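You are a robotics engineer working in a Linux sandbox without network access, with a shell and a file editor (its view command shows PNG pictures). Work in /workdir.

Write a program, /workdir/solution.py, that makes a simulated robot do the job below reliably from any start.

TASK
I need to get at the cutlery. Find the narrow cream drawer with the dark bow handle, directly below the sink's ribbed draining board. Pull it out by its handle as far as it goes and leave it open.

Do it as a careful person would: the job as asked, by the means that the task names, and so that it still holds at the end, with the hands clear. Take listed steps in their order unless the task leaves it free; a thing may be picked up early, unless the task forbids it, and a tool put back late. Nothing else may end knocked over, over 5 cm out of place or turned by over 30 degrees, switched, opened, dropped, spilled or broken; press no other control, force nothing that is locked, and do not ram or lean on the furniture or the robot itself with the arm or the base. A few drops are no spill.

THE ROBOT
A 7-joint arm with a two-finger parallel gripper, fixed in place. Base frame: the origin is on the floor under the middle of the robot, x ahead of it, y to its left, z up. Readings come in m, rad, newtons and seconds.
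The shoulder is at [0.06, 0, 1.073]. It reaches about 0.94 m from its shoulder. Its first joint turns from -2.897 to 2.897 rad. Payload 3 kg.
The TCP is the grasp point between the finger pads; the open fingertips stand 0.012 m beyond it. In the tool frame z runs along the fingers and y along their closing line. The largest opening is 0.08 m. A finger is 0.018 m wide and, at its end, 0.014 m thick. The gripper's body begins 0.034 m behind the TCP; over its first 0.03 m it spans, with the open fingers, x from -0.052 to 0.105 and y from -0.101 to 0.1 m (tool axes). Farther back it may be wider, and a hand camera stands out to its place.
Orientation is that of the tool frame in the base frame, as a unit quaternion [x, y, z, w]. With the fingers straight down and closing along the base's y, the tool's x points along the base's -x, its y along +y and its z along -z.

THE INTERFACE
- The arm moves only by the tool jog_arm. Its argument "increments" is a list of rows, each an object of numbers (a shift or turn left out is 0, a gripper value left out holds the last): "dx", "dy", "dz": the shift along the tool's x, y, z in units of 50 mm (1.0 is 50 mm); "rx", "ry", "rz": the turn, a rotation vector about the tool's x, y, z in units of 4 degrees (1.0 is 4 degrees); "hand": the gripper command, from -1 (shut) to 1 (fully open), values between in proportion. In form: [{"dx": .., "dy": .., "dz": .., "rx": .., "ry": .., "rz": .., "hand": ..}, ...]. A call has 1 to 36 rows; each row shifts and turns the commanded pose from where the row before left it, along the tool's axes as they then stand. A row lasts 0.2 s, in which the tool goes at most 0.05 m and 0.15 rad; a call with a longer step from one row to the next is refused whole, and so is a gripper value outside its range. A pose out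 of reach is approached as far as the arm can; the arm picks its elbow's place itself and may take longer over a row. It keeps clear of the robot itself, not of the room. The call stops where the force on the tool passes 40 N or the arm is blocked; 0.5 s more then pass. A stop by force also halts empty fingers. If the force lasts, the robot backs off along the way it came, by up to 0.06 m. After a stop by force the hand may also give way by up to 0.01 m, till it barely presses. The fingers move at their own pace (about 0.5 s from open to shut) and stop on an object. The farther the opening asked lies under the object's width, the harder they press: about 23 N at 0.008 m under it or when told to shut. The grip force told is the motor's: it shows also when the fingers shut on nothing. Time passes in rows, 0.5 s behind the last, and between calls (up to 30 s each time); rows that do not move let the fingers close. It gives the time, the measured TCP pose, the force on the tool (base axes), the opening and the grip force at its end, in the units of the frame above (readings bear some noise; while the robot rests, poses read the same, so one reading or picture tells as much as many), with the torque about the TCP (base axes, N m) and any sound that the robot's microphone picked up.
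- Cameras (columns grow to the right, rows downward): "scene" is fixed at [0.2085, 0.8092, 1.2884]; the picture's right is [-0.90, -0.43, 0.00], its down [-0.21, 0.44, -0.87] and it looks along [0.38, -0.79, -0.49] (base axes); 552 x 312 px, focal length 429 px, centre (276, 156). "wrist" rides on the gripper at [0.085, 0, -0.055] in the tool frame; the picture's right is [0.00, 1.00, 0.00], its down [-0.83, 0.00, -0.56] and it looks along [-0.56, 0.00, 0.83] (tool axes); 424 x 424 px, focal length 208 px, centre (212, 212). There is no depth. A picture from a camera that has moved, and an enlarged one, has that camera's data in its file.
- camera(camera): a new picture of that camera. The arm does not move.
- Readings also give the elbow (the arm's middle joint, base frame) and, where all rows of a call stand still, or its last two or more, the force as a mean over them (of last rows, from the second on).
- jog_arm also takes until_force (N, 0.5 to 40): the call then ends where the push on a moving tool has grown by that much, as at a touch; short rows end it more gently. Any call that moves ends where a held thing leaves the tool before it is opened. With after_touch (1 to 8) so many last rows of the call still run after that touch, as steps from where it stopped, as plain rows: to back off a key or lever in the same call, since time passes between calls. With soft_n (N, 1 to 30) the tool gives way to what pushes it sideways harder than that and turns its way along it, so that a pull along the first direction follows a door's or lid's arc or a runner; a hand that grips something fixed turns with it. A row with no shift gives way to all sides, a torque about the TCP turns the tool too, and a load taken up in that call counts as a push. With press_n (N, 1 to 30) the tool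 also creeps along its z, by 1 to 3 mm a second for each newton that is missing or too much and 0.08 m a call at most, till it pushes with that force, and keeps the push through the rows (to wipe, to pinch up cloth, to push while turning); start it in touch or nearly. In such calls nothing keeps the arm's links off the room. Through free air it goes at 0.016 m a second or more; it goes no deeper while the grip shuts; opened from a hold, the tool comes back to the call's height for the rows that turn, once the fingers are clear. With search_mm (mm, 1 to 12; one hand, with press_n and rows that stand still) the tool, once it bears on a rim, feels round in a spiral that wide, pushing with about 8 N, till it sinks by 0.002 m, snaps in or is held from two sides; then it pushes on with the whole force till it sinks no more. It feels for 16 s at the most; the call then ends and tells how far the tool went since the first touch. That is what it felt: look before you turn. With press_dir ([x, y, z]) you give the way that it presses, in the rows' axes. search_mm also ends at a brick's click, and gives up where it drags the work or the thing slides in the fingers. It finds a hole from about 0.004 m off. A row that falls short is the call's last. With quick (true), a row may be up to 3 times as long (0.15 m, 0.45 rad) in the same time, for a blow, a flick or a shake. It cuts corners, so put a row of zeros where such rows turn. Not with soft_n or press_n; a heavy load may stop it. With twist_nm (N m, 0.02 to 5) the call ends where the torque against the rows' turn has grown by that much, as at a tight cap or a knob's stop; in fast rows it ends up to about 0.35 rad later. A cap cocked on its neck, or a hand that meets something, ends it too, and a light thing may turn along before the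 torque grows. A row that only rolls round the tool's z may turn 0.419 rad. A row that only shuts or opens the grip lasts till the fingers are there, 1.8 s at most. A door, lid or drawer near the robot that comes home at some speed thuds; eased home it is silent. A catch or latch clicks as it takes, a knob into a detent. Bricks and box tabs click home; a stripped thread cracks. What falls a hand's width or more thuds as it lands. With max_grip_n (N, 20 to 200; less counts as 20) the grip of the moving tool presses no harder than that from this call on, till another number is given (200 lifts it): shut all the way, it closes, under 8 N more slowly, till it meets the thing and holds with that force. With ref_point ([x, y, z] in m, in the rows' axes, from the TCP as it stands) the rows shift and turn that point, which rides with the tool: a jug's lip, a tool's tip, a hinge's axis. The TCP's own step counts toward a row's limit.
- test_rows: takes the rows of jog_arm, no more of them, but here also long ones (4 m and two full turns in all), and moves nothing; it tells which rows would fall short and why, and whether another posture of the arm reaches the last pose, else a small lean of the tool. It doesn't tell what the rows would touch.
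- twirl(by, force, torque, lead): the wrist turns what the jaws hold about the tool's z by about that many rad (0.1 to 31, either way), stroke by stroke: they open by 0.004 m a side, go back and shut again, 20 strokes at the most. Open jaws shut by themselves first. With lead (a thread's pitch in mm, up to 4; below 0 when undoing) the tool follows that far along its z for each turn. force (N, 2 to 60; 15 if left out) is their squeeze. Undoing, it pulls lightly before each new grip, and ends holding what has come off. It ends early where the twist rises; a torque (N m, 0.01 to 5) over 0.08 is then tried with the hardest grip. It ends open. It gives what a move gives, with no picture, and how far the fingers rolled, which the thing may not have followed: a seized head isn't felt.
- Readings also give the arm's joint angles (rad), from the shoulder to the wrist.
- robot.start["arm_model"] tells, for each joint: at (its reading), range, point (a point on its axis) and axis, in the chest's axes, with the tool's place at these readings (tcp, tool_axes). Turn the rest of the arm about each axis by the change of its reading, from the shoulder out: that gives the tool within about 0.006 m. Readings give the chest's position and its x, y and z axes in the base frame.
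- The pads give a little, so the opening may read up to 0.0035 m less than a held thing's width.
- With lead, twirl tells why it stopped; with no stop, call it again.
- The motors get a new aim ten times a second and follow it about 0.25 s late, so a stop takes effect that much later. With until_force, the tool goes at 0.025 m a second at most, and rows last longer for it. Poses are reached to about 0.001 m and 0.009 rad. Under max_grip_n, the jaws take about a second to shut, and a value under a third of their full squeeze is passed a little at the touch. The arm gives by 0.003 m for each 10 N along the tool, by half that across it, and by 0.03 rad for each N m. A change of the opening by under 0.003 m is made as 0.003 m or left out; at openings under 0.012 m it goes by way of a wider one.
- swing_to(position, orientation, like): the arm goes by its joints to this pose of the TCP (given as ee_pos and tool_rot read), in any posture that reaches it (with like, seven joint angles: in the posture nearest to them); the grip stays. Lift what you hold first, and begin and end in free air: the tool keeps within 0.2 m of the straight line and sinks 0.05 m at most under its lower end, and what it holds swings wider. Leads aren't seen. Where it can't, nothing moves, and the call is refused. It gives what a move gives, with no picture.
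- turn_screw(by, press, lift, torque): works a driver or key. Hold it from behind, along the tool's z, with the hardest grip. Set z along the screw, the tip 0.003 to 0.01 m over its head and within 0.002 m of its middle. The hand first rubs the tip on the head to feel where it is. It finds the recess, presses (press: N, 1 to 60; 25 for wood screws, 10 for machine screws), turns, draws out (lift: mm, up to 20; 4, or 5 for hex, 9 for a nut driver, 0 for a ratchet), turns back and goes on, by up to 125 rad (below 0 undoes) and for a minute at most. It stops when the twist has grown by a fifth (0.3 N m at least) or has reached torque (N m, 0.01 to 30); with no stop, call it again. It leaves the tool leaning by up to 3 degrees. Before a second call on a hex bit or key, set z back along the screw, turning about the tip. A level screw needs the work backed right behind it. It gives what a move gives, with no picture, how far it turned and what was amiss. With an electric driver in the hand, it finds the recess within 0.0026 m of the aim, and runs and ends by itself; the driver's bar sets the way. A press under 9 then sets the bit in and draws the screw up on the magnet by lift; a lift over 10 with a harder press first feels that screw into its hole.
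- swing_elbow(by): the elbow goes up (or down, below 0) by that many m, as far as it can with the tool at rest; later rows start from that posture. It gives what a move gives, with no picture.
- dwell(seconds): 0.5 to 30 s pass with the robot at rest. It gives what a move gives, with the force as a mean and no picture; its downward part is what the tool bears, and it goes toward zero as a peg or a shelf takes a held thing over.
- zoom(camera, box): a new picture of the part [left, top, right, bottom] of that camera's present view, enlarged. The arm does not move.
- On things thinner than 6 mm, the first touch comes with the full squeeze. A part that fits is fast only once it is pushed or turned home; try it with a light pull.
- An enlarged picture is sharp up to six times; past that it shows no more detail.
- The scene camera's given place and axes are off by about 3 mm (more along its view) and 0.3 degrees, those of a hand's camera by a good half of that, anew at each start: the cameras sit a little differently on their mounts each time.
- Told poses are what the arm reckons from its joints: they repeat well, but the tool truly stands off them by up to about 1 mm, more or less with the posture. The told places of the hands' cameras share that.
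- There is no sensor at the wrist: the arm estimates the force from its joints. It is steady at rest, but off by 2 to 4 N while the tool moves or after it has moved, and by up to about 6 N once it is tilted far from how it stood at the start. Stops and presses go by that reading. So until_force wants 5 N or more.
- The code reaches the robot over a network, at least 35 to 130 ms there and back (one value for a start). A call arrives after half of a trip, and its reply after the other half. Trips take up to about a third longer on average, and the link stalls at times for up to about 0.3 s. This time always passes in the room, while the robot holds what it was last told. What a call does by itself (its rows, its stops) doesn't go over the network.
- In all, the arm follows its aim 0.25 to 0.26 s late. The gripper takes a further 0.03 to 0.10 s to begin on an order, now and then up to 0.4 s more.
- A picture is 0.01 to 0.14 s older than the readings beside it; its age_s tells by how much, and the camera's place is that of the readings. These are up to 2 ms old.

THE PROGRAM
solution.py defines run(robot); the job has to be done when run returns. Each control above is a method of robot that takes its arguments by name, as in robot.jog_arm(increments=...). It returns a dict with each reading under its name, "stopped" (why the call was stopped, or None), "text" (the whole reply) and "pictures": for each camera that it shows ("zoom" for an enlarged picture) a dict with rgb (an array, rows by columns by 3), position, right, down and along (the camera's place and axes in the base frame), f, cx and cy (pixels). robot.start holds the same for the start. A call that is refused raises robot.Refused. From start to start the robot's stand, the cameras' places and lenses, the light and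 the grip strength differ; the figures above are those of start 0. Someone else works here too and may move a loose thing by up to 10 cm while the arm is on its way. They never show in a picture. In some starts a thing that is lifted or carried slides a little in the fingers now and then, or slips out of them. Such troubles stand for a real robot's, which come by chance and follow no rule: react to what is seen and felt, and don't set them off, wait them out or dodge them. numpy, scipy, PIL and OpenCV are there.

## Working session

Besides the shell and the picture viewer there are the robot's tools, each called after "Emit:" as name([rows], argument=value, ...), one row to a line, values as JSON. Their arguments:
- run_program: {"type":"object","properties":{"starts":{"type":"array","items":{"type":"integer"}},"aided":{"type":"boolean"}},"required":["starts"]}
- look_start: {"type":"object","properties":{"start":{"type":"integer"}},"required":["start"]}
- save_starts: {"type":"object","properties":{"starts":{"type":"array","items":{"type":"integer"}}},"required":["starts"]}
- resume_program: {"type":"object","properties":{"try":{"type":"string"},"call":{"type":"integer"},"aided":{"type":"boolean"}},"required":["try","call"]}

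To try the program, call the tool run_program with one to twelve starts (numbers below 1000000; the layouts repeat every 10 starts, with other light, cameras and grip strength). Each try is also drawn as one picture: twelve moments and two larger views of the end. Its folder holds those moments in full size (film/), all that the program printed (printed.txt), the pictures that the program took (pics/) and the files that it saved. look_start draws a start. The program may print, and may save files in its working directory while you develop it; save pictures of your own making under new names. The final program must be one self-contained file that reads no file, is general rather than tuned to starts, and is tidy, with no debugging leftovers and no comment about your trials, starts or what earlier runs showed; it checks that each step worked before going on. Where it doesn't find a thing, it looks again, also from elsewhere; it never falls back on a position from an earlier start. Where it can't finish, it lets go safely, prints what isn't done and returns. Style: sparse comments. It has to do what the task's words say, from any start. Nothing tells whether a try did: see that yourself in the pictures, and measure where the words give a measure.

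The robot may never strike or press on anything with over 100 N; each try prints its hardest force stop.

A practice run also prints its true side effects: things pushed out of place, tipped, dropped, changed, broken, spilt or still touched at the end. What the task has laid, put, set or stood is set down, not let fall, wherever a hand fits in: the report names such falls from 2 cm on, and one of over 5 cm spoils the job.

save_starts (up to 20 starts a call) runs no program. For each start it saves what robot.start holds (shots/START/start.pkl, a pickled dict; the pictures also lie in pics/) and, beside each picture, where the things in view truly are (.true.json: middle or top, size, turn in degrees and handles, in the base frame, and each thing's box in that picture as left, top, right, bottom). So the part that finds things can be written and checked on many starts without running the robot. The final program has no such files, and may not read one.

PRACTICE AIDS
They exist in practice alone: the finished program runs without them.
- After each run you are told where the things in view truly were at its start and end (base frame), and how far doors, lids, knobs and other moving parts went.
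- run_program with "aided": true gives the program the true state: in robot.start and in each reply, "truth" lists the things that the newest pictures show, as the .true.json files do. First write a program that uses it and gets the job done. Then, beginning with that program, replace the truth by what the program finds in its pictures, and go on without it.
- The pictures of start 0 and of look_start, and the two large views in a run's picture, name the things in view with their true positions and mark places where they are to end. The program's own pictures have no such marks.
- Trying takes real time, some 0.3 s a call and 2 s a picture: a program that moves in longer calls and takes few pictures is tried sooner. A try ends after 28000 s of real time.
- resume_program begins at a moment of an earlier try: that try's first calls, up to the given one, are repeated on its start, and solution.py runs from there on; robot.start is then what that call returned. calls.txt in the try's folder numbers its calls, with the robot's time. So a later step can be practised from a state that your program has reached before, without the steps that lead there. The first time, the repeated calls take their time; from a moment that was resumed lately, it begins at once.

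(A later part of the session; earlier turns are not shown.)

Emit:
run_program(starts=[120,231,342,453,564,675,786,897,908,1019,2027,3036])

```text
start 120: the program ran to its end; ended at 53 s after 28 calls; force stops 0; side effects: none; picture: runs/011_start120/film.png
truly, at the start (base frame, m): cutlery drawer middle [0.864, 0.443, 0.737], slid to 0.0 (shut 0.0, open 0.38)
truly, at the end (base frame, m): cutlery drawer middle [0.596, 0.174, 0.737], slid to 0.38 (shut 0.0, open 0.38); teaspoon middle [0.608, 0.099, 0.713], turned 45.0 degrees; spoon middle [0.572, 0.135, 0.715], turned 45.0 degrees; spoon middle [0.538, 0.169, 0.715], turned 45.0 degrees; teaspoon middle [0.634, 0.074, 0.713], turned 45.0 degrees; spoon middle [0.504, 0.203, 0.715], turned 45.0 degrees; spoon middle [0.47, 0.237, 0.715], turned 45.0 degrees
truly, parts that move: cutlery drawer slides from 0 (shut) to 380 (open) mm: 0 at the start, 0 to 380 on the way, 380 at the end; narrow cupboard door turns from 0 (shut) to 105 (open) degrees: 0 at the start, 0 to 0 on the way, 0 at the end; right sink door turns from 0 (shut) to 105 (open) degrees: 89 at the start, 89 to 89 on the way, 89 at the end
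The cutlery drawer stands open at its stop, 0.380 m out.

start 231: the program ran to its end; ended at 50 s after 28 calls; force stops 0; side effects: none; picture: runs/011_start231/film.png
truly, at the start (base frame, m): cutlery drawer middle [0.935, 0.513, 0.737], slid to 0.0 (shut 0.0, open 0.38)
truly, at the end (base frame, m): cutlery drawer middle [0.666, 0.244, 0.737], slid to 0.38 (shut 0.0, open 0.38); teaspoon middle [0.679, 0.17, 0.713], turned 45.0 degrees; spoon middle [0.643, 0.206, 0.715], turned 45.0 degrees; spoon middle [0.609, 0.24, 0.715], turned 45.0 degrees; teaspoon middle [0.704, 0.144, 0.713], turned 45.0 degrees; spoon middle [0.575, 0.274, 0.715], turned 45.0 degrees; spoon middle [0.541, 0.308, 0.715], turned 45.0 degrees
truly, parts that move: cutlery drawer slides from 0 (shut) to 380 (open) mm: 0 at the start, 0 to 380 on the way, 380 at the end; narrow cupboard door turns from 0 (shut) to 105 (open) degrees: 0 at the start, 0 to 0 on the way, 0 at the end; right sink door turns from 0 (shut) to 105 (open) degrees: 89 at the start, 89 to 89 on the way, 89 at the end
The cutlery drawer stands open at its stop, 0.381 m out.

start 342: the program ran to its end; ended at 54 s after 29 calls; force stops 0; side effects: none; picture: runs/011_start342/film.png
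truly, at the start (base frame, m): cutlery drawer middle [0.864, 0.513, 0.737], slid to 0.0 (shut 0.0, open 0.38)
truly, at the end (base frame, m): cutlery drawer middle [0.596, 0.244, 0.737], slid to 0.38 (shut 0.0, open 0.38); teaspoon middle [0.608, 0.17, 0.713], turned 45.0 degrees; spoon middle [0.572, 0.206, 0.715], turned 45.0 degrees; spoon middle [0.538, 0.24, 0.715], turned 45.0 degrees; teaspoon middle [0.634, 0.144, 0.713], turned 45.0 degrees; spoon middle [0.504, 0.274, 0.715], turned 45.0 degrees; teaspoon middle [0.659, 0.119, 0.713], turned 45.0 degrees; spoon middle [0.47, 0.308, 0.715], turned 45.0 degrees
truly, parts that move: cutlery drawer slides from 0 (shut) to 380 (open) mm: 0 at the start, 0 to 380 on the way, 380 at the end; narrow cupboard door turns from 0 (shut) to 105 (open) degrees: 0 at the start, 0 to 0 on the way, 0 at the end; right sink door turns from 0 (shut) to 105 (open) degrees: 89 at the start, 89 to 89 on the way, 89 at the end
The cutlery drawer stands open at its stop, 0.380 m out.

start 453: the program ran to its end; ended at 49 s after 26 calls; force stops 0; side effects: none; picture: runs/011_start453/film.png
truly, at the start (base frame, m): cutlery drawer middle [0.864, 0.443, 0.737], slid to 0.0 (shut 0.0, open 0.38)
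truly, at the end (base frame, m): cutlery drawer middle [0.596, 0.174, 0.737], slid to 0.38 (shut 0.0, open 0.38); teaspoon middle [0.608, 0.099, 0.713], turned 45.0 degrees; spoon middle [0.572, 0.135, 0.715], turned 45.0 degrees; spoon middle [0.538, 0.169, 0.715], turned 45.0 degrees; spoon middle [0.504, 0.203, 0.715], turned 45.0 degrees; teaspoon middle [0.634, 0.074, 0.713], turned 45.0 degrees; spoon middle [0.47, 0.237, 0.715], turned 45.0 degrees
truly, parts that move: cutlery drawer slides from 0 (shut) to 380 (open) mm: 0 at the start, 0 to 380 on the way, 380 at the end; narrow cupboard door turns from 0 (shut) to 105 (open) degrees: 0 at the start, 0 to 0 on the way, 0 at the end; right sink door turns from 0 (shut) to 105 (open) degrees: 89 at the start, 89 to 89 on the way, 89 at the end
The cutlery drawer stands open at its stop, 0.378 m out.

start 564: the program ran to its end; ended at 50 s after 28 calls; force stops 0; side effects: none; picture: runs/011_start564/film.png
truly, at the start (base frame, m): cutlery drawer middle [0.935, 0.513, 0.737], slid to 0.0 (shut 0.0, open 0.38)
truly, at the end (base frame, m): cutlery drawer middle [0.666, 0.245, 0.737], slid to 0.38 (shut 0.0, open 0.38); teaspoon middle [0.679, 0.17, 0.713], turned 45.0 degrees; spoon middle [0.643, 0.206, 0.715], turned 45.0 degrees; spoon middle [0.609, 0.24, 0.715], turned 45.0 degrees; spoon middle [0.575, 0.274, 0.715], turned 45.0 degrees; teaspoon middle [0.704, 0.145, 0.713], turned 45.0 degrees; teaspoon middle [0.73, 0.119, 0.713], turned 45.0 degrees
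truly, parts that move: cutlery drawer slides from 0 (shut) to 380 (open) mm: 0 at the start, 0 to 380 on the way, 380 at the end; narrow cupboard door turns from 0 (shut) to 105 (open) degrees: 0 at the start, 0 to 0 on the way, 0 at the end; right sink door turns from 0 (shut) to 105 (open) degrees: 89 at the start, 89 to 89 on the way, 89 at the end
The cutlery drawer stands open at its stop, 0.380 m out.

start 675: the program ran to its end; ended at 50 s after 28 calls; force stops 0; side effects: none; picture: runs/011_start675/film.png
truly, at the start (base frame, m): cutlery drawer middle [0.864, 0.513, 0.737], slid to 0.0 (shut 0.0, open 0.38)
truly, at the end (base frame, m): cutlery drawer middle [0.596, 0.244, 0.737], slid to 0.38 (shut 0.0, open 0.38); teaspoon middle [0.608, 0.17, 0.713], turned 45.0 degrees; spoon middle [0.572, 0.206, 0.715], turned 45.0 degrees; spoon middle [0.538, 0.24, 0.715], turned 45.0 degrees; spoon middle [0.504, 0.274, 0.715], turned 45.0 degrees; teaspoon middle [0.634, 0.144, 0.713], turned 45.0 degrees; teaspoon middle [0.659, 0.119, 0.713], turned 45.0 degrees
truly, parts that move: cutlery drawer slides from 0 (shut) to 380 (open) mm: 0 at the start, 0 to 380 on the way, 380 at the end; narrow cupboard door turns from 0 (shut) to 105 (open) degrees: 0 at the start, 0 to 0 on the way, 0 at the end
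The cutlery drawer stands open at its stop, 0.379 m out.

start 786: the program ran to its end; ended at 49 s after 28 calls; force stops 0; side effects: none; picture: runs/011_start786/film.png
truly, at the start (base frame, m): cutlery drawer middle [0.864, 0.442, 0.737], slid to 0.0 (shut 0.0, open 0.38)
truly, at the end (base frame, m): cutlery drawer middle [0.596, 0.174, 0.737], slid to 0.38 (shut 0.0, open 0.38); teaspoon middle [0.608, 0.099, 0.713], turned 45.0 degrees; spoon middle [0.572, 0.135, 0.715], turned 45.0 degrees; spoon middle [0.538, 0.169, 0.715], turned 45.0 degrees; teaspoon middle [0.634, 0.074, 0.713], turned 45.0 degrees; spoon middle [0.504, 0.203, 0.715], turned 45.0 degrees; teaspoon middle [0.659, 0.048, 0.713], turned 45.0 degrees
truly, parts that move: cutlery drawer slides from 0 (shut) to 380 (open) mm: 0 at the start, 0 to 380 on the way, 380 at the end; narrow cupboard door turns from 0 (shut) to 105 (open) degrees: 0 at the start, 0 to 0 on the way, 0 at the end; right sink door turns from 0 (shut) to 105 (open) degrees: 89 at the start, 89 to 89 on the way, 89 at the end
The cutlery drawer stands open at its stop, 0.380 m out.

start 897: the program ran to its end; ended at 53 s after 29 calls; force stops 0; side effects: none; picture: runs/011_start897/film.png
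truly, at the start (base frame, m): cutlery drawer middle [0.935, 0.513, 0.737], slid to 0.0 (shut 0.0, open 0.38); tip-out tray middle [0.392, 0.817, 0.753], turned to -0.0 degrees (shut 0.0, open 40.0)
truly, at the end (base frame, m): cutlery drawer middle [0.666, 0.244, 0.737], slid to 0.38 (shut 0.0, open 0.38); spoon middle [0.643, 0.206, 0.715], turned 45.0 degrees; spoon middle [0.609, 0.24, 0.715], turned 45.0 degrees; teaspoon middle [0.679, 0.17, 0.713], turned 45.0 degrees; spoon middle [0.575, 0.274, 0.715], turned 45.0 degrees; teaspoon middle [0.704, 0.144, 0.713], turned 45.0 degrees; spoon middle [0.541, 0.308, 0.715], turned 45.0 degrees
truly, parts that move: cutlery drawer slides from 0 (shut) to 380 (open) mm: 0 at the start, 0 to 380 on the way, 380 at the end; tip-out tray turns from 0 (shut) to 40 (open) degrees: -0 at the start, -0 to -0 on the way, -0 at the end; narrow cupboard door turns from 0 (shut) to 105 (open) degrees: 0 at the start, 0 to 0 on the way, 0 at the end; right sink door turns from 0 (shut) to 105 (open) degrees: 89 at the start, 89 to 89 on the way, 89 at the end
The cutlery drawer stands open at its stop, 0.379 m out.

start 908: the program ran to its end; ended at 54 s after 29 calls; force stops 0; side effects: none; picture: runs/011_start908/film.png
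truly, at the start (base frame, m): cutlery drawer middle [0.864, 0.513, 0.737], slid to 0.0 (shut 0.0, open 0.38); tip-out tray middle [0.322, 0.817, 0.753], turned to -0.0 degrees (shut 0.0, open 40.0)
truly, at the end (base frame, m): cutlery drawer middle [0.596, 0.244, 0.737], slid to 0.38 (shut 0.0, open 0.38); spoon middle [0.572, 0.206, 0.715], turned 45.0 degrees; teaspoon middle [0.608, 0.17, 0.713], turned 45.0 degrees; spoon middle [0.538, 0.24, 0.715], turned 45.0 degrees; spoon middle [0.504, 0.274, 0.715], turned 45.0 degrees; teaspoon middle [0.634, 0.144, 0.713], turned 45.0 degrees; spoon middle [0.47, 0.308, 0.715], turned 45.0 degrees
truly, parts that move: cutlery drawer slides from 0 (shut) to 380 (open) mm: 0 at the start, 0 to 380 on the way, 380 at the end; tip-out tray turns from 0 (shut) to 40 (open) degrees: -0 at the start, -0 to -0 on the way, -0 at the end; narrow cupboard door turns from 0 (shut) to 105 (open) degrees: 0 at the start, 0 to 0 on the way, 0 at the end; right sink door turns from 0 (shut) to 105 (open) degrees: 89 at the start, 89 to 89 on the way, 89 at the end
The cutlery drawer stands open at its stop, 0.379 m out.

start 1019: the program ran to its end; ended at 53 s after 29 calls; force stops 0; side effects: none; picture: runs/011_start1019/film.png
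truly, at the start (base frame, m): cutlery drawer middle [0.935, 0.513, 0.737], slid to 0.0 (shut 0.0, open 0.38)
truly, at the end (base frame, m): cutlery drawer middle [0.666, 0.245, 0.737], slid to 0.3799 (shut 0.0, open 0.38); teaspoon middle [0.679, 0.17, 0.713], turned 45.0 degrees; spoon middle [0.643, 0.206, 0.715], turned 45.0 degrees; spoon middle [0.609, 0.24, 0.715], turned 45.0 degrees; spoon middle [0.575, 0.274, 0.715], turned 45.0 degrees; teaspoon middle [0.704, 0.145, 0.713], turned 45.0 degrees; spoon middle [0.541, 0.308, 0.715], turned 45.0 degrees
truly, parts that move: cutlery drawer slides from 0 (shut) to 380 (open) mm: 0 at the start, 0 to 380 on the way, 379.9 at the end; narrow cupboard door turns from 0 (shut) to 105 (open) degrees: 0 at the start, 0 to 0 on the way, 0 at the end; right sink door turns from 0 (shut) to 105 (open) degrees: 89 at the start, 89 to 89 on the way, 89 at the end
The cutlery drawer stands open at its stop, 0.380 m out.

start 2027: the program ran to its end; ended at 52 s after 28 calls; force stops 0; side effects: none; picture: runs/011_start2027/film.png
truly, at the start (base frame, m): cutlery drawer middle [0.935, 0.513, 0.737], slid to 0.0 (shut 0.0, open 0.38)
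truly, at the end (base frame, m): cutlery drawer middle [0.666, 0.244, 0.737], slid to 0.3799 (shut 0.0, open 0.38); teaspoon middle [0.679, 0.17, 0.713], turned 45.0 degrees; spoon middle [0.643, 0.206, 0.715], turned 45.0 degrees; spoon middle [0.609, 0.24, 0.715], turned 45.0 degrees; spoon middle [0.575, 0.274, 0.715], turned 45.0 degrees; spoon middle [0.541, 0.308, 0.715], turned 45.0 degrees
truly, parts that move: cutlery drawer slides from 0 (shut) to 380 (open) mm: 0 at the start, 0 to 380 on the way, 379.9 at the end; narrow cupboard door turns from 0 (shut) to 105 (open) degrees: 0 at the start, 0 to 0 on the way, 0 at the end; right sink door turns from 0 (shut) to 105 (open) degrees: 89 at the start, 89 to 89 on the way, 89 at the end
The cutlery drawer stands open at its stop, 0.380 m out.

start 3036: the program ran to its end; ended at 50 s after 28 calls; force stops 0; side effects: none; picture: runs/011_start3036/film.png
truly, at the start (base frame, m): cutlery drawer middle [0.864, 0.443, 0.737], slid to 0.0 (shut 0.0, open 0.38)
truly, at the end (base frame, m): cutlery drawer middle [0.596, 0.174, 0.737], slid to 0.3799 (shut 0.0, open 0.38); teaspoon middle [0.608, 0.099, 0.713], turned 45.0 degrees; spoon middle [0.572, 0.135, 0.715], turned 45.0 degrees; spoon middle [0.538, 0.169, 0.715], turned 45.0 degrees; teaspoon middle [0.634, 0.074, 0.713], turned 45.0 degrees; spoon middle [0.504, 0.203, 0.715], turned 45.0 degrees; teaspoon middle [0.659, 0.048, 0.713], turned 45.0 degrees; spoon middle [0.47, 0.237, 0.715], turned 45.0 degrees
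truly, parts that move: cutlery drawer slides from 0 (shut) to 380 (open) mm: 0 at the start, 0 to 380 on the way, 379.9 at the end; narrow cupboard door turns from 0 (shut) to 105 (open) degrees: 0 at the start, 0 to 0 on the way, 0 at the end; right sink door turns from 0 (shut) to 105 (open) degrees: 89 at the start, 89 to 89 on the way, 89 at the end
The cutlery drawer stands open at its stop, 0.380 m out.
```

```bash
cd /workdir && cmp solution.py dev/main.py && python -m py_compile solution.py && cat solution.py && ls runs | tail -15
```

```text
"""Find the drawer under the ribbed draining board and pull it fully open by its bow handle."""
from dataclasses import dataclass, replace
from itertools import combinations, permutations, product

import cv2
import numpy as np
from scipy.ndimage import gaussian_filter1d, map_coordinates
from scipy.optimize import minimize
from scipy.signal import find_peaks
from scipy.spatial.transform import Rotation

UP = np.array([0.0, 0.0, 1.0])
SHOULDER = np.array([0.06, 0.0, 1.073])
FINGER_ROW = 0.23      # the fingers hide the wrist picture from this many focal lengths below its centre
BAR = 0.008            # thickness of a bow handle, m
WORKTOP = 0.12         # usual height of a worktop over the handle of a top drawer, m
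BITE = 0.003           # the TCP goes this far past the middle of the bar, m
AJAR = 0.3             # gripper command for an opening of about 0.05 m
STOP_FORCE = 12.0      # rise in pull that ends a stroke, N
LONGEST_PULL = 0.6     # no kitchen drawer runs farther, m


class NotDone(Exception):
    pass


@dataclass(frozen=True)
class Handle:
    """A level bow: the middle of its bar, the heading of the drawer's way out, half its span."""
    centre: np.ndarray
    yaw: float
    half: float

    @property
    def out(self):
        return heading(self.yaw)

    @property
    def side(self):
        return np.cross(UP, self.out)

    def outline(self):
        u = np.r_[[-1, -1, -1, -0.97, -0.9], np.linspace(-0.8, 0.8, 13), [0.9, 0.97, 1, 1, 1]]
        leg = np.array([0.5, 0.39, 0.28, 0.18, 0.1])
        v = np.r_[leg, 0.08 * u[5:-5] ** 2, leg[::-1]]
        return self.centre + self.half * (np.outer(u, self.side) - np.outer(v, self.out))

    def hollow(self):
        u = np.linspace(-0.6, 0.6, 7)
        return self.centre + self.half * (np.outer(u, self.side) - 0.4 * self.out)


def heading(angle):
    return np.array([np.cos(angle), np.sin(angle), 0.0])


# ---------------------------------------------------------------- seeing

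class View:
    """A wrist picture with a map of thin dark marks on pale ground, for handles at about this distance."""

    def __init__(self, picture, distance):
        self.position = np.asarray(picture["position"], float)
        self.axes = np.array([picture[k] for k in ("right", "down", "along")], float)
        self.f = picture["f"]
        self.centre = np.array([picture["cx"], picture["cy"]]) - 0.5
        self.grey = np.asarray(picture["rgb"], np.float32).mean(axis=2)
        self.last_row = int(self.centre[1] + FINGER_ROW * self.f)

        thickness = BAR * self.f / distance
        matt = cv2.morphologyEx(self.grey, cv2.MORPH_OPEN, disc(thickness / 2.5))
        ground = cv2.morphologyEx(cv2.GaussianBlur(matt, (0, 0), 0.8), cv2.MORPH_CLOSE, disc(3.5 * thickness))
        pale = ground > 0.55 * np.median(self.grey[:self.last_row])
        self.dark = cv2.GaussianBlur(np.clip(1 - matt / (ground + 1), 0, 1) * pale, (0, 0), max(0.6, thickness / 4))

    def sample(self, image, points):
        """Values of a picture-sized map at points in space; NaN where they aren't seen."""
        local = (points - self.position) @ self.axes.T
        depth = np.maximum(local[..., 2], 1e-3)
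        col, row = (self.centre[i] + self.f * local[..., i] / depth for i in (0, 1))
        seen = (local[..., 2] > 0.02) & (col >= 0) & (col <= image.shape[1] - 1) & (row >= 0) & (row <= self.last_row)
        return np.where(seen, map_coordinates(image, [row, col], order=1), np.nan)

    def rays(self, pixels):
        flat = (np.atleast_2d(pixels) - self.centre) / self.f
        rays = np.c_[flat, np.ones(len(flat))] @ self.axes
        return rays / np.linalg.norm(rays, axis=1, keepdims=True)

    def on_level(self, pixels, height):
        rays = self.rays(pixels)
        return self.position + rays * ((height - self.position[2]) / np.minimum(rays[:, 2:], -1e-3))

    def marks(self):
        """Pixels of each small dark mark."""
        found = []
        for level in (0.14, 0.19, 0.25, 0.33, 0.42):
            mask = (self.dark[:self.last_row] > level).astype(np.uint8)
            count, labels, stats, _ = cv2.connectedComponentsWithStats(mask)
            for i in range(1, count):
                if 15 < np.hypot(*stats[i, 2:4]) < 110 and stats[i, 4] > 20:
                    found.append(np.argwhere(labels == i)[:, ::-1].astype(float))
        return found


def disc(size):
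    size = 2 * int(size / 2) + 1
    return cv2.getStructuringElement(cv2.MORPH_ELLIPSE, (size, size))


def level_grid(origin, handle, across, back):
    return origin + across[None, :, None] * handle.side - back[:, None, None] * handle.out


def darkness(views, points):
    """Mean darkness along a curve, or along each of many."""
    return np.mean([np.nan_to_num(v.sample(v.dark, points)).mean(axis=-1) for v in views], axis=0)


def shows_bow(view, handle):
    line = view.sample(view.dark, handle.outline())
    hollow = view.sample(view.dark, handle.hollow())
    if np.isnan(line).any() or np.isnan(hollow).any():
        return False
    return line.mean() > 0.18 and np.percentile(line, 15) > 0.1 and hollow.mean() < 0.5 * line.mean()


def fit(views, handle, may_turn):
    """Lay the bow on the dark marks of all the views at once."""
    def moved(x):
        return Handle(handle.centre + x[:3], handle.yaw + (15 * x[4] if may_turn else 0), handle.half + x[3])

    size = 5 if may_turn else 4
    simplex = np.r_[np.zeros((1, size)), 0.003 * np.eye(size)]
    best = minimize(lambda x: -darkness(views, moved(x).outline()), simplex[0], method="Nelder-Mead",
                    options=dict(initial_simplex=simplex, xatol=1e-4, fatol=1e-4, maxfev=400))
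    return moved(best.x)


def bow_from_mark(view, mark, height):
    """The handle that a mark would be if it lay level at this height, or None."""
    points = view.on_level(mark, height)
    middle = points.mean(axis=0)
    out = np.cross(np.linalg.svd(points - middle, full_matrices=False)[2][0], UP)
    out *= np.sign(out @ (view.position - middle))
    u, v = (points - middle) @ np.cross(UP, out), (points - middle) @ out
    if not (0.07 < np.ptp(u) < 0.2 and 0.015 < np.ptp(v) < 0.07):
        return None
    mid, half = (u.max() + u.min()) / 2, (np.ptp(u) - BAR) / 2
    bar = v[abs(u - mid) < 0.4 * half]
    if len(bar) == 0:
        return None
    return Handle(middle + mid * np.cross(UP, out) + np.median(bar) * out, np.arctan2(out[1], out[0]), half)


def find_bows(views):
    """Level bow handles that at least two views agree on."""
    marks = [view.marks() for view in views]
    guesses = []
    # Marks whose rays meet give a height to try.
    for i, j in permutations(range(len(views)), 2):
        a, b = views[i], views[j]
        if not marks[i] or not marks[j]:
            continue
        rays_b = b.rays([mark.mean(axis=0) for mark in marks[j]])
        base = b.position - a.position
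        for mark in marks[i]:
            ray = a.rays(mark.mean(axis=0))[0]
            normal = np.cross(ray, rays_b)
            size = np.maximum(np.linalg.norm(normal, axis=1), 1e-6)
            reach = np.sum(np.cross(base, rays_b) * normal, axis=1) / size ** 2
            for distance in reach[(abs(normal @ base) / size < 0.012) & (reach > 0.2) & (reach < 1.1)]:
                guess = bow_from_mark(a, mark, a.position[2] + distance * ray[2])
                if guess is not None:
                    score = min(darkness([v], guess.outline()) - darkness([v], guess.hollow()) for v in (a, b))
                    guesses.append((score, guess, (a, b)))

    def known(handle):
        return any(np.linalg.norm(handle.centre - bow.centre) < 0.04 for bow in bows)

    bows = []
    for score, guess, pair in sorted(guesses, key=lambda g: -g[0])[:60]:
        if score < 0.05 or known(guess):
            continue
        bow = fit(pair, guess, may_turn=True)
        witnesses = [view for view in views if shows_bow(view, bow)]
        if len(witnesses) >= 2 and 0.035 < bow.half < 0.1 and not known(bow):
            bows.append(square_up(witnesses, fit(witnesses, bow, may_turn=True)))
    return bows


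def square_up(views, handle):
    """Take the way out from the long level edges of the drawer and the worktop."""
    def crispness(yaw):
        grid = level_grid(handle.centre, replace(handle, yaw=yaw),
                          np.arange(-0.2, 0.2, 0.005), np.arange(0.035, 0.5, 0.002))
        total = 0.0
        for view in views:
            steps = np.nan_to_num(np.diff(np.log(view.sample(view.grey, grid) + 10), axis=0))
            total += np.sum(steps.mean(axis=1) ** 2)
        return total

    yaw = handle.yaw
    for span in (10.0, 1.0):
        yaw = max(yaw + np.radians(np.linspace(-span, span, 21)), key=crispness)
    return replace(handle, yaw=yaw)


def rib_strength(view, handle):
    """Contrast of the faintest of four evenly spaced bright lines that cross right over the handle."""
    back = np.arange(0.08, 0.58, 0.003)
    top = view.sample(view.grey, level_grid(handle.centre + WORKTOP * UP, handle, np.linspace(-0.1, 0.1, 60), back))
    seen = ~np.isnan(top).any(axis=1)
    if seen.mean() < 0.7:
        return 0.0
    back, top = back[seen], top[seen]
    halves = [gaussian_filter1d(np.log(part.mean(axis=1) + 10), 1.0) for part in np.hsplit(top, 2)]
    peaks, _ = find_peaks(halves[0] + halves[1], prominence=0.08)
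    peaks = peaks[(peaks >= 8) & (peaks < len(back) - 8)]
    contrast = [min(h[p] - max(h[p - 8:p].min(), h[p:p + 9].min()) for h in halves) for p in peaks]
    best = 0.0
    for four in combinations(range(len(peaks)), 4):
        gaps = np.diff(back[peaks[list(four)]])
        if 0.025 < gaps.mean() < 0.11 and np.ptp(gaps) < 0.15 * gaps.mean():
            best = max(best, min(contrast[k] for k in four))
    return best


def under_draining_board(views):
    """The handle that has ribs over it in at least two views, or None."""
    bows = [bow for bow in find_bows(views) if sum(rib_strength(view, bow) > 0.07 for view in views) >= 2]
    return max(bows, key=lambda bow: darkness(views, bow.outline()), default=None)


def find_near(views, handle, inward):
    """The handle in close views, up to this far in from where it is expected, or None."""
    steps = np.array(list(product(np.arange(-inward, 0.035, 0.004), np.arange(-0.02, 0.021, 0.004),
                                  np.arange(-0.033, 0.034, 0.003))))
    shifts = steps @ np.array([handle.out, handle.side, UP])
    shift = shifts[np.argmax(darkness(views, handle.outline() + shifts[:, None]))]
    found = fit(views, replace(handle, centre=handle.centre + shift), may_turn=False)
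    clear = all(darkness([view], found.outline()) > 0.3 for view in views)
    return found if clear and any(shows_bow(view, found) for view in views) else None


# ---------------------------------------------------------------- moving

class Arm:
    def __init__(self, robot):
        self.robot = robot
        self.way_out = None
        self.note(robot.start)

    def note(self, reply):
        self.position = np.array(reply["ee_pos"], float)
        self.axes = Rotation.from_quat(reply["tool_rot"]).as_matrix()
        self.width = reply["grip_width"]
        self.force = np.array(reply.get("mean force") or reply["contact_force"], float)
        return reply["stopped"]

    def jog(self, rows, **options):
        for first in range(0, len(rows), 36):
            stopped = self.note(self.robot.jog_arm(increments=rows[first:first + 36], **options))
            if stopped:
                return stopped
        return None

    def rows_to(self, position, axes, step):
        shift = position - self.position
        turn = Rotation.from_matrix(self.axes.T @ axes).as_rotvec()
        count = int(max(1, np.ceil(np.linalg.norm(shift) / step), np.ceil(np.linalg.norm(turn) / 0.1)))
        now = [self.axes @ Rotation.from_rotvec(turn * i / count).as_matrix() for i in range(count)]
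        return [row(frame.T @ shift / count, turn / count) for frame in now]

    def move(self, position, axes, step=0.03, within=0.01):
        for _ in range(3):
            stopped = self.jog(self.rows_to(position, axes, step))
            if stopped:
                raise NotDone(f"a move was stopped ({stopped})")
            miss = np.linalg.norm(position - self.position)
            if miss < within:
                return
        if miss > 0.01:
            raise NotDone("the arm could not reach a pose")

    def slide(self, direction, length, step):
        """Rows for a straight shift."""
        count = max(1, round(length / step))
        return [row(self.axes.T @ direction * length / count)] * count

    def grip(self, command, **options):
        self.jog([{"hand": command}, {}, {}], **options)

    def holding(self):
        return 0.003 < self.width < 0.02

    def look(self, distance):
        return View(self.robot.camera(camera="wrist")["pictures"]["wrist"], distance)

    def let_go(self):
        """Open the hand and draw it straight back from the drawer."""
        if self.way_out is not None:
            self.grip(AJAR)
            self.jog(self.slide(self.way_out, 0.06, 0.015))
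            self.way_out = None


def row(shift, turn=(0, 0, 0)):
    values = np.r_[np.asarray(shift) / 0.05, np.degrees(turn) / 4]
    return dict(zip(("dx", "dy", "dz", "rx", "ry", "rz"), map(float, values)))


def overlooking(bearing, lean):
    """Tool axes with the fingers down, leaning outward."""
    z = heading(bearing) * np.sin(lean) - UP * np.cos(lean)
    y = np.cross(UP, heading(bearing))
    return np.c_[np.cross(y, z), y, z]


def facing(handle, dip=0.0):
    """Tool axes with the fingers toward the drawer, one over the other."""
    z = -handle.out * np.cos(dip) - UP * np.sin(dip)
    x = -handle.side
    return np.c_[x, np.cross(z, x), z]


def bearing_of(point):
    return np.arctan2(point[1] - SHOULDER[1], point[0] - SHOULDER[0])


# ---------------------------------------------------------------- the job

def circle_to(arm, bearing, radius, height, lean):
    """Go round the shoulder, high over the worktop."""
    start = bearing_of(arm.position)
    legs = int(np.ceil(abs(bearing - start) / 0.7)) or 1
    for angle in np.linspace(start, bearing, legs + 1)[1:]:
        arm.move(SHOULDER + radius * heading(angle) + height * UP, overlooking(angle, lean), step=0.04, within=0.03)


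def search(arm):
    """Look round from above until the handle under the draining board is found."""
    arm.jog([{"hand": 1.0}])
    arm.move(np.r_[arm.position[:2], max(arm.position[2], SHOULDER[2] + 0.03)], arm.axes)
    # Radius, height over the shoulder, lean and bearings in degrees.
    rounds = ((0.45, 0.18, 0.48, (0, 25, 50, 75, -25, -50, -75)),
              (0.50, 0.12, 0.48, (-88, -63, -38, -13, 12, 37, 62, 87)),
              (0.42, 0.28, 0.40, (80, 55, 30, 5, -20, -45, -70)))
    views = []
    for radius, height, lean, bearings in rounds:
        for bearing in np.radians(bearings):
            circle_to(arm, bearing, radius, height, lean)
            new = arm.look(0.6)
            near = sorted(views, key=lambda view: np.linalg.norm(view.position - new.position))[:3]
            views.append(new)
            handle = under_draining_board(near + [new]) if near else None
            if handle is not None:
                return handle
    raise NotDone("no drawer handle was found under a ribbed draining board")


def turn_to_drawer(arm, handle):
    """Bring the hand level in free air, its wrist bent to the side that leaves room for the pull."""
    orientation = Rotation.from_matrix(facing(handle)).as_quat().tolist()
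    for out, up in ((0.22, 0.30), (0.18, 0.36), (0.27, 0.24)):
        position = handle.centre + out * handle.out + up * UP
        bearing = float(bearing_of(position))
        bend = 2.3 if np.cross(heading(bearing), -handle.out)[2] > 0 else -2.3
        try:
            stopped = arm.note(arm.robot.swing_to(position=position.tolist(), orientation=orientation,
                                                  like=[bearing, 0.3, 0.0, 2.4, bend, 1.3, -1.5]))
        except arm.robot.Refused:
            continue
        if stopped:
            raise NotDone(f"the swing to the drawer was stopped ({stopped})")
        if np.linalg.norm(arm.position - position) < 0.02:
            return
    raise NotDone("the hand did not get in front of the drawer")


def inspect(arm, handle, inward):
    """Measure the handle from close by, from above and from its own level."""
    # Distance out from the handle, height over it and dip of the fingers.
    usual, other = ((0.10, 0.10, 0.44), (0.08, 0.0, 0.0)), ((0.07, 0.15, 0.60), (0.10, 0.03, 0.10))
    for stations in (usual, other, usual, other):
        poses = [(handle.centre + out * handle.out + up * UP, facing(handle, dip)) for out, up, dip in stations]
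        views = []
        for position, axes in sorted(poses, key=lambda pose: np.linalg.norm(pose[0] - arm.position)):
            arm.move(position, axes, within=0.04)
            views.append(arm.look(0.19))
        found = find_near(views, handle, inward)
        if found is None:
            continue
        if np.linalg.norm(found.centre - handle.centre) < 0.035:
            return found
        handle, inward = found, 0.035
    raise NotDone("the handle could not be seen from close by")


def take_hold(arm, handle):
    axes = facing(handle)
    arm.grip(AJAR)
    arm.move(handle.centre + 0.035 * handle.out, axes, step=0.02, within=0.002)
    arm.way_out = handle.out
    touched = arm.jog(arm.rows_to(handle.centre - BITE * handle.out, axes, 0.005), until_force=8)
    if touched and (arm.position - handle.centre) @ handle.out > 0.002:
        return False
    arm.grip(-1.0, soft_n=4)
    return arm.holding()


def at_end_stop(arm, handle):
    """Tug lightly: at its stop the drawer stays where it is and the pull grows."""
    arm.jog([{}, {}])
    position, force = arm.position, arm.force
    arm.jog(arm.slide(handle.out, 0.005, 0.001) + [{}, {}])
    followed = (arm.position - position) @ handle.out
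    return arm.holding() and followed < 0.003 and (force - arm.force) @ handle.out > 5


def pull(arm, handle, shut):
    """Draw the drawer out; True at its stop, False if the handle is lost on the way."""
    for _ in range(12):
        if (arm.position - shut.centre) @ handle.out > LONGEST_PULL:
            break
        stopped = arm.jog(arm.slide(handle.out, 0.18, 0.005), until_force=STOP_FORCE, soft_n=5)
        if stopped and arm.holding() and at_end_stop(arm, handle):
            return True
        if not arm.holding():
            return False
    raise NotDone("the drawer's end stop was not felt")


def open_drawer(arm):
    handle = search(arm)
    turn_to_drawer(arm, handle)
    handle = shut = inspect(arm, handle, inward=0.035)
    for _ in range(5):
        at_stop = take_hold(arm, handle) and pull(arm, handle, shut)
        held_at = max((arm.position - shut.centre) @ shut.out + BITE, 0.0)
        arm.let_go()
        handle = inspect(arm, replace(shut, centre=shut.centre + held_at * shut.out), inward=held_at + 0.035)
        opened = (handle.centre - shut.centre) @ shut.out
        if at_stop and opened > 0.1 and opened > held_at - 0.012:
            return opened
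    raise NotDone(f"repeated pulls left it {opened:.2f} m out with no end stop confirmed")


def run(robot):
    arm = Arm(robot)
    try:
        print(f"The cutlery drawer stands open at its stop, {open_drawer(arm):.3f} m out.")
    except (NotDone, robot.Refused) as reason:
        try:
            arm.let_go()
        except robot.Refused as refusal:
            print(f"The hand could not draw back: {refusal}")
        print(f"Not done: the cutlery drawer is not known to be fully open, because {reason}.")
010_start4
010_start5
010_start6
011_start1019
011_start120
011_start2027
011_start231
011_start3036
011_start342
011_start453
011_start564
011_start675
011_start786
011_start897
011_start908
```

```bash
cd /workdir && ls runs/011_start120 runs/011_start231; cat runs/011_start120/printed.txt
```

```text
runs/011_start120:
calls.txt
film
film.png
pics
printed.txt
solution.py

runs/011_start231:
calls.txt
film
film.png
pics
printed.txt
solution.py
The cutlery drawer stands open at its stop, 0.380 m out.
```

View /workdir/runs/011_start120/film.png

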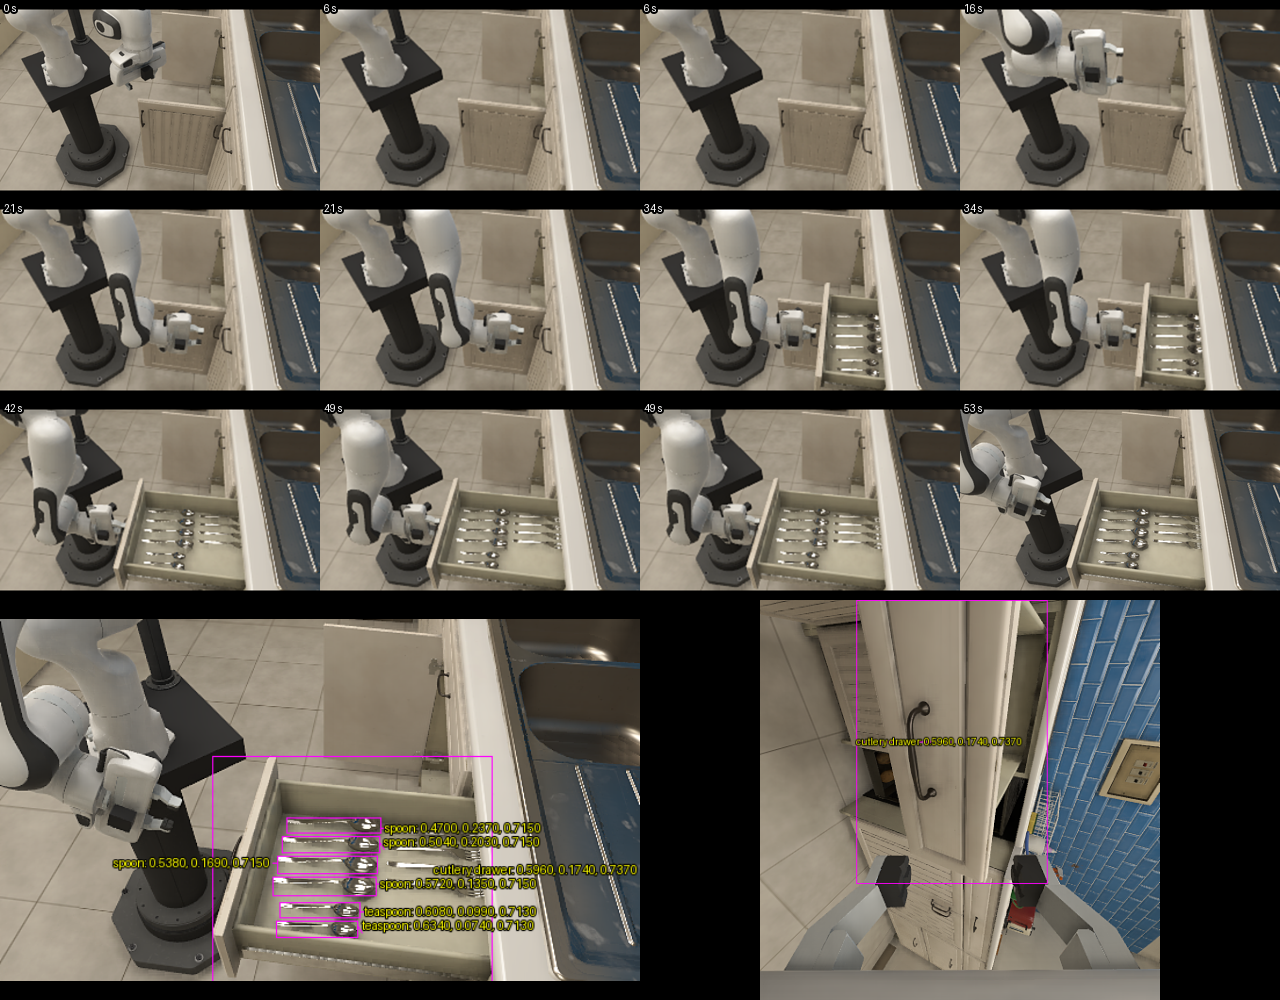

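View /workdir/runs/011_start231/film.png

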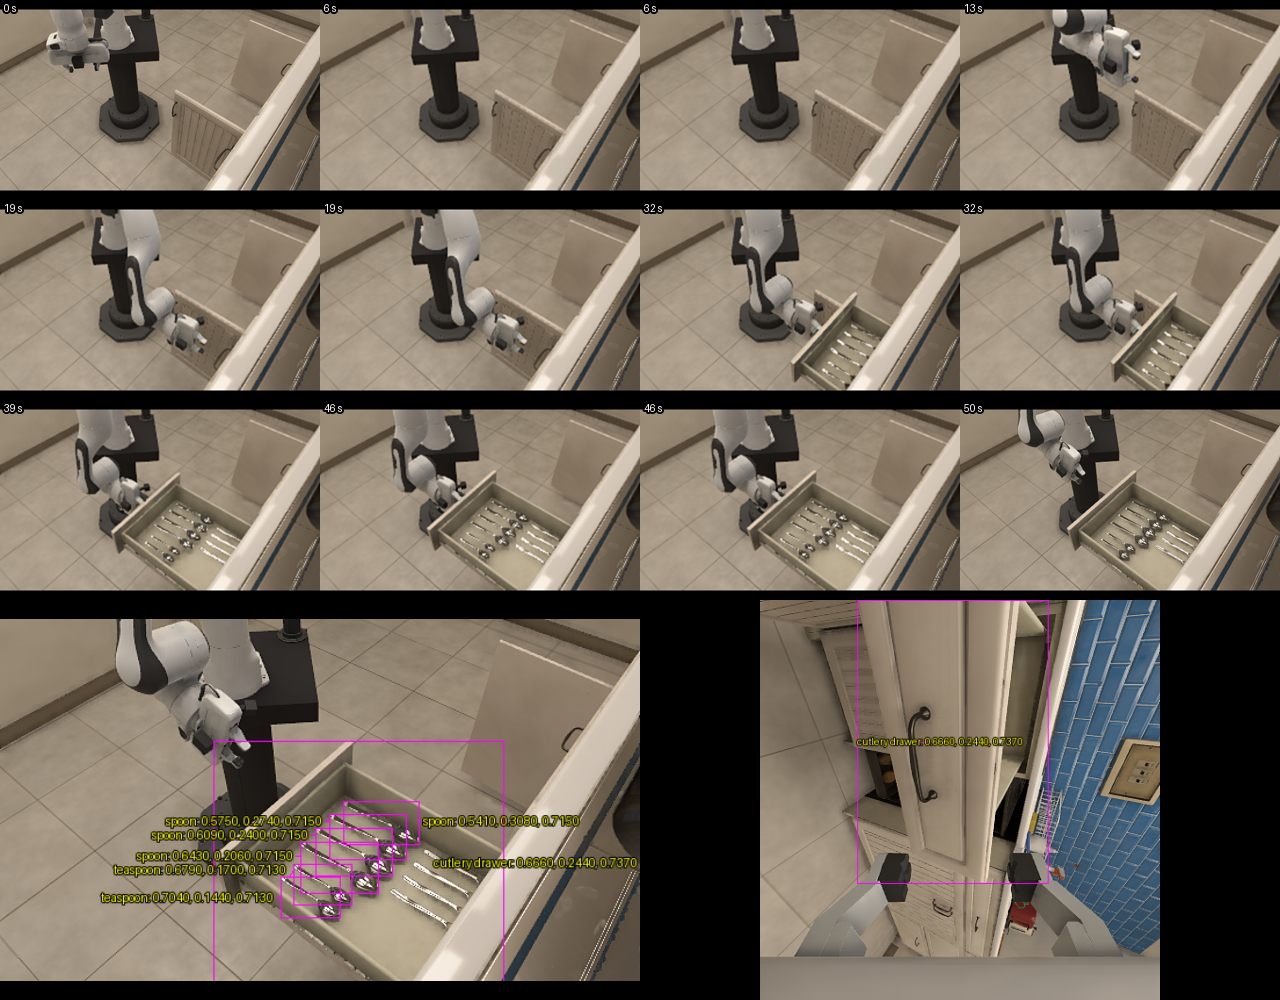

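View /workdir/runs/011_start342/film.png

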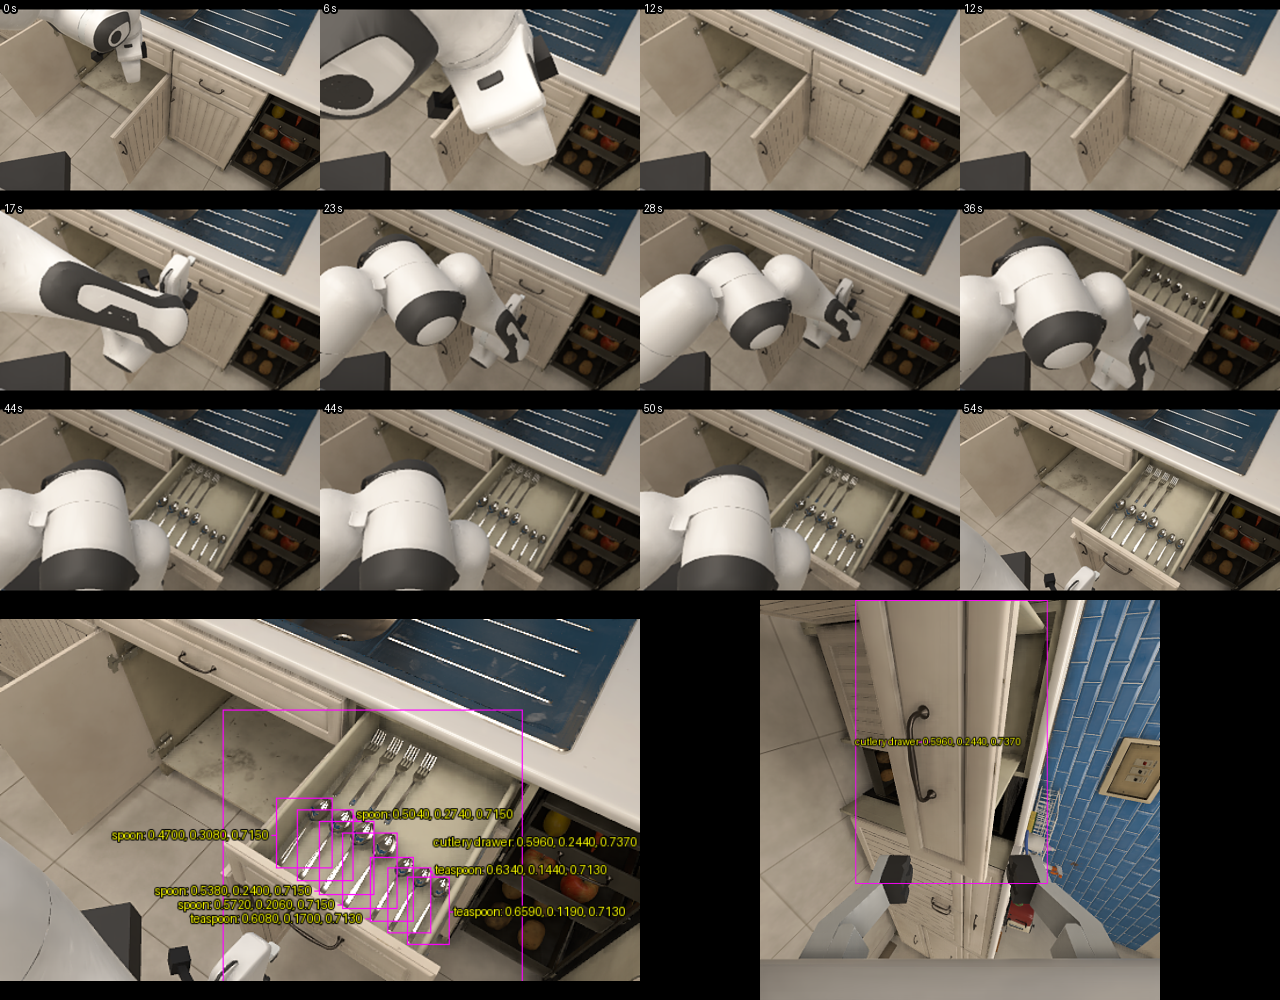

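```bash
cd /workdir && for d in runs/011_start*; do cmp -s $d/solution.py solution.py && echo -n "same "; echo -n "$d: "; cat $d/printed.txt; done
```

```text
same runs/011_start1019: The cutlery drawer stands open at its stop, 0.380 m out.
same runs/011_start120: The cutlery drawer stands open at its stop, 0.380 m out.
same runs/011_start2027: The cutlery drawer stands open at its stop, 0.380 m out.
same runs/011_start231: The cutlery drawer stands open at its stop, 0.381 m out.
same runs/011_start3036: The cutlery drawer stands open at its stop, 0.380 m out.
same runs/011_start342: The cutlery drawer stands open at its stop, 0.380 m out.
same runs/011_start453: The cutlery drawer stands open at its stop, 0.378 m out.
same runs/011_start564: The cutlery drawer stands open at its stop, 0.380 m out.
same runs/011_start675: The cutlery drawer stands open at its stop, 0.379 m out.
same runs/011_start786: The cutlery drawer stands open at its stop, 0.380 m out.
same runs/011_start897: The cutlery drawer stands open at its stop, 0.379 m out.
same runs/011_start908: The cutlery drawer stands open at its stop, 0.379 m out.
```

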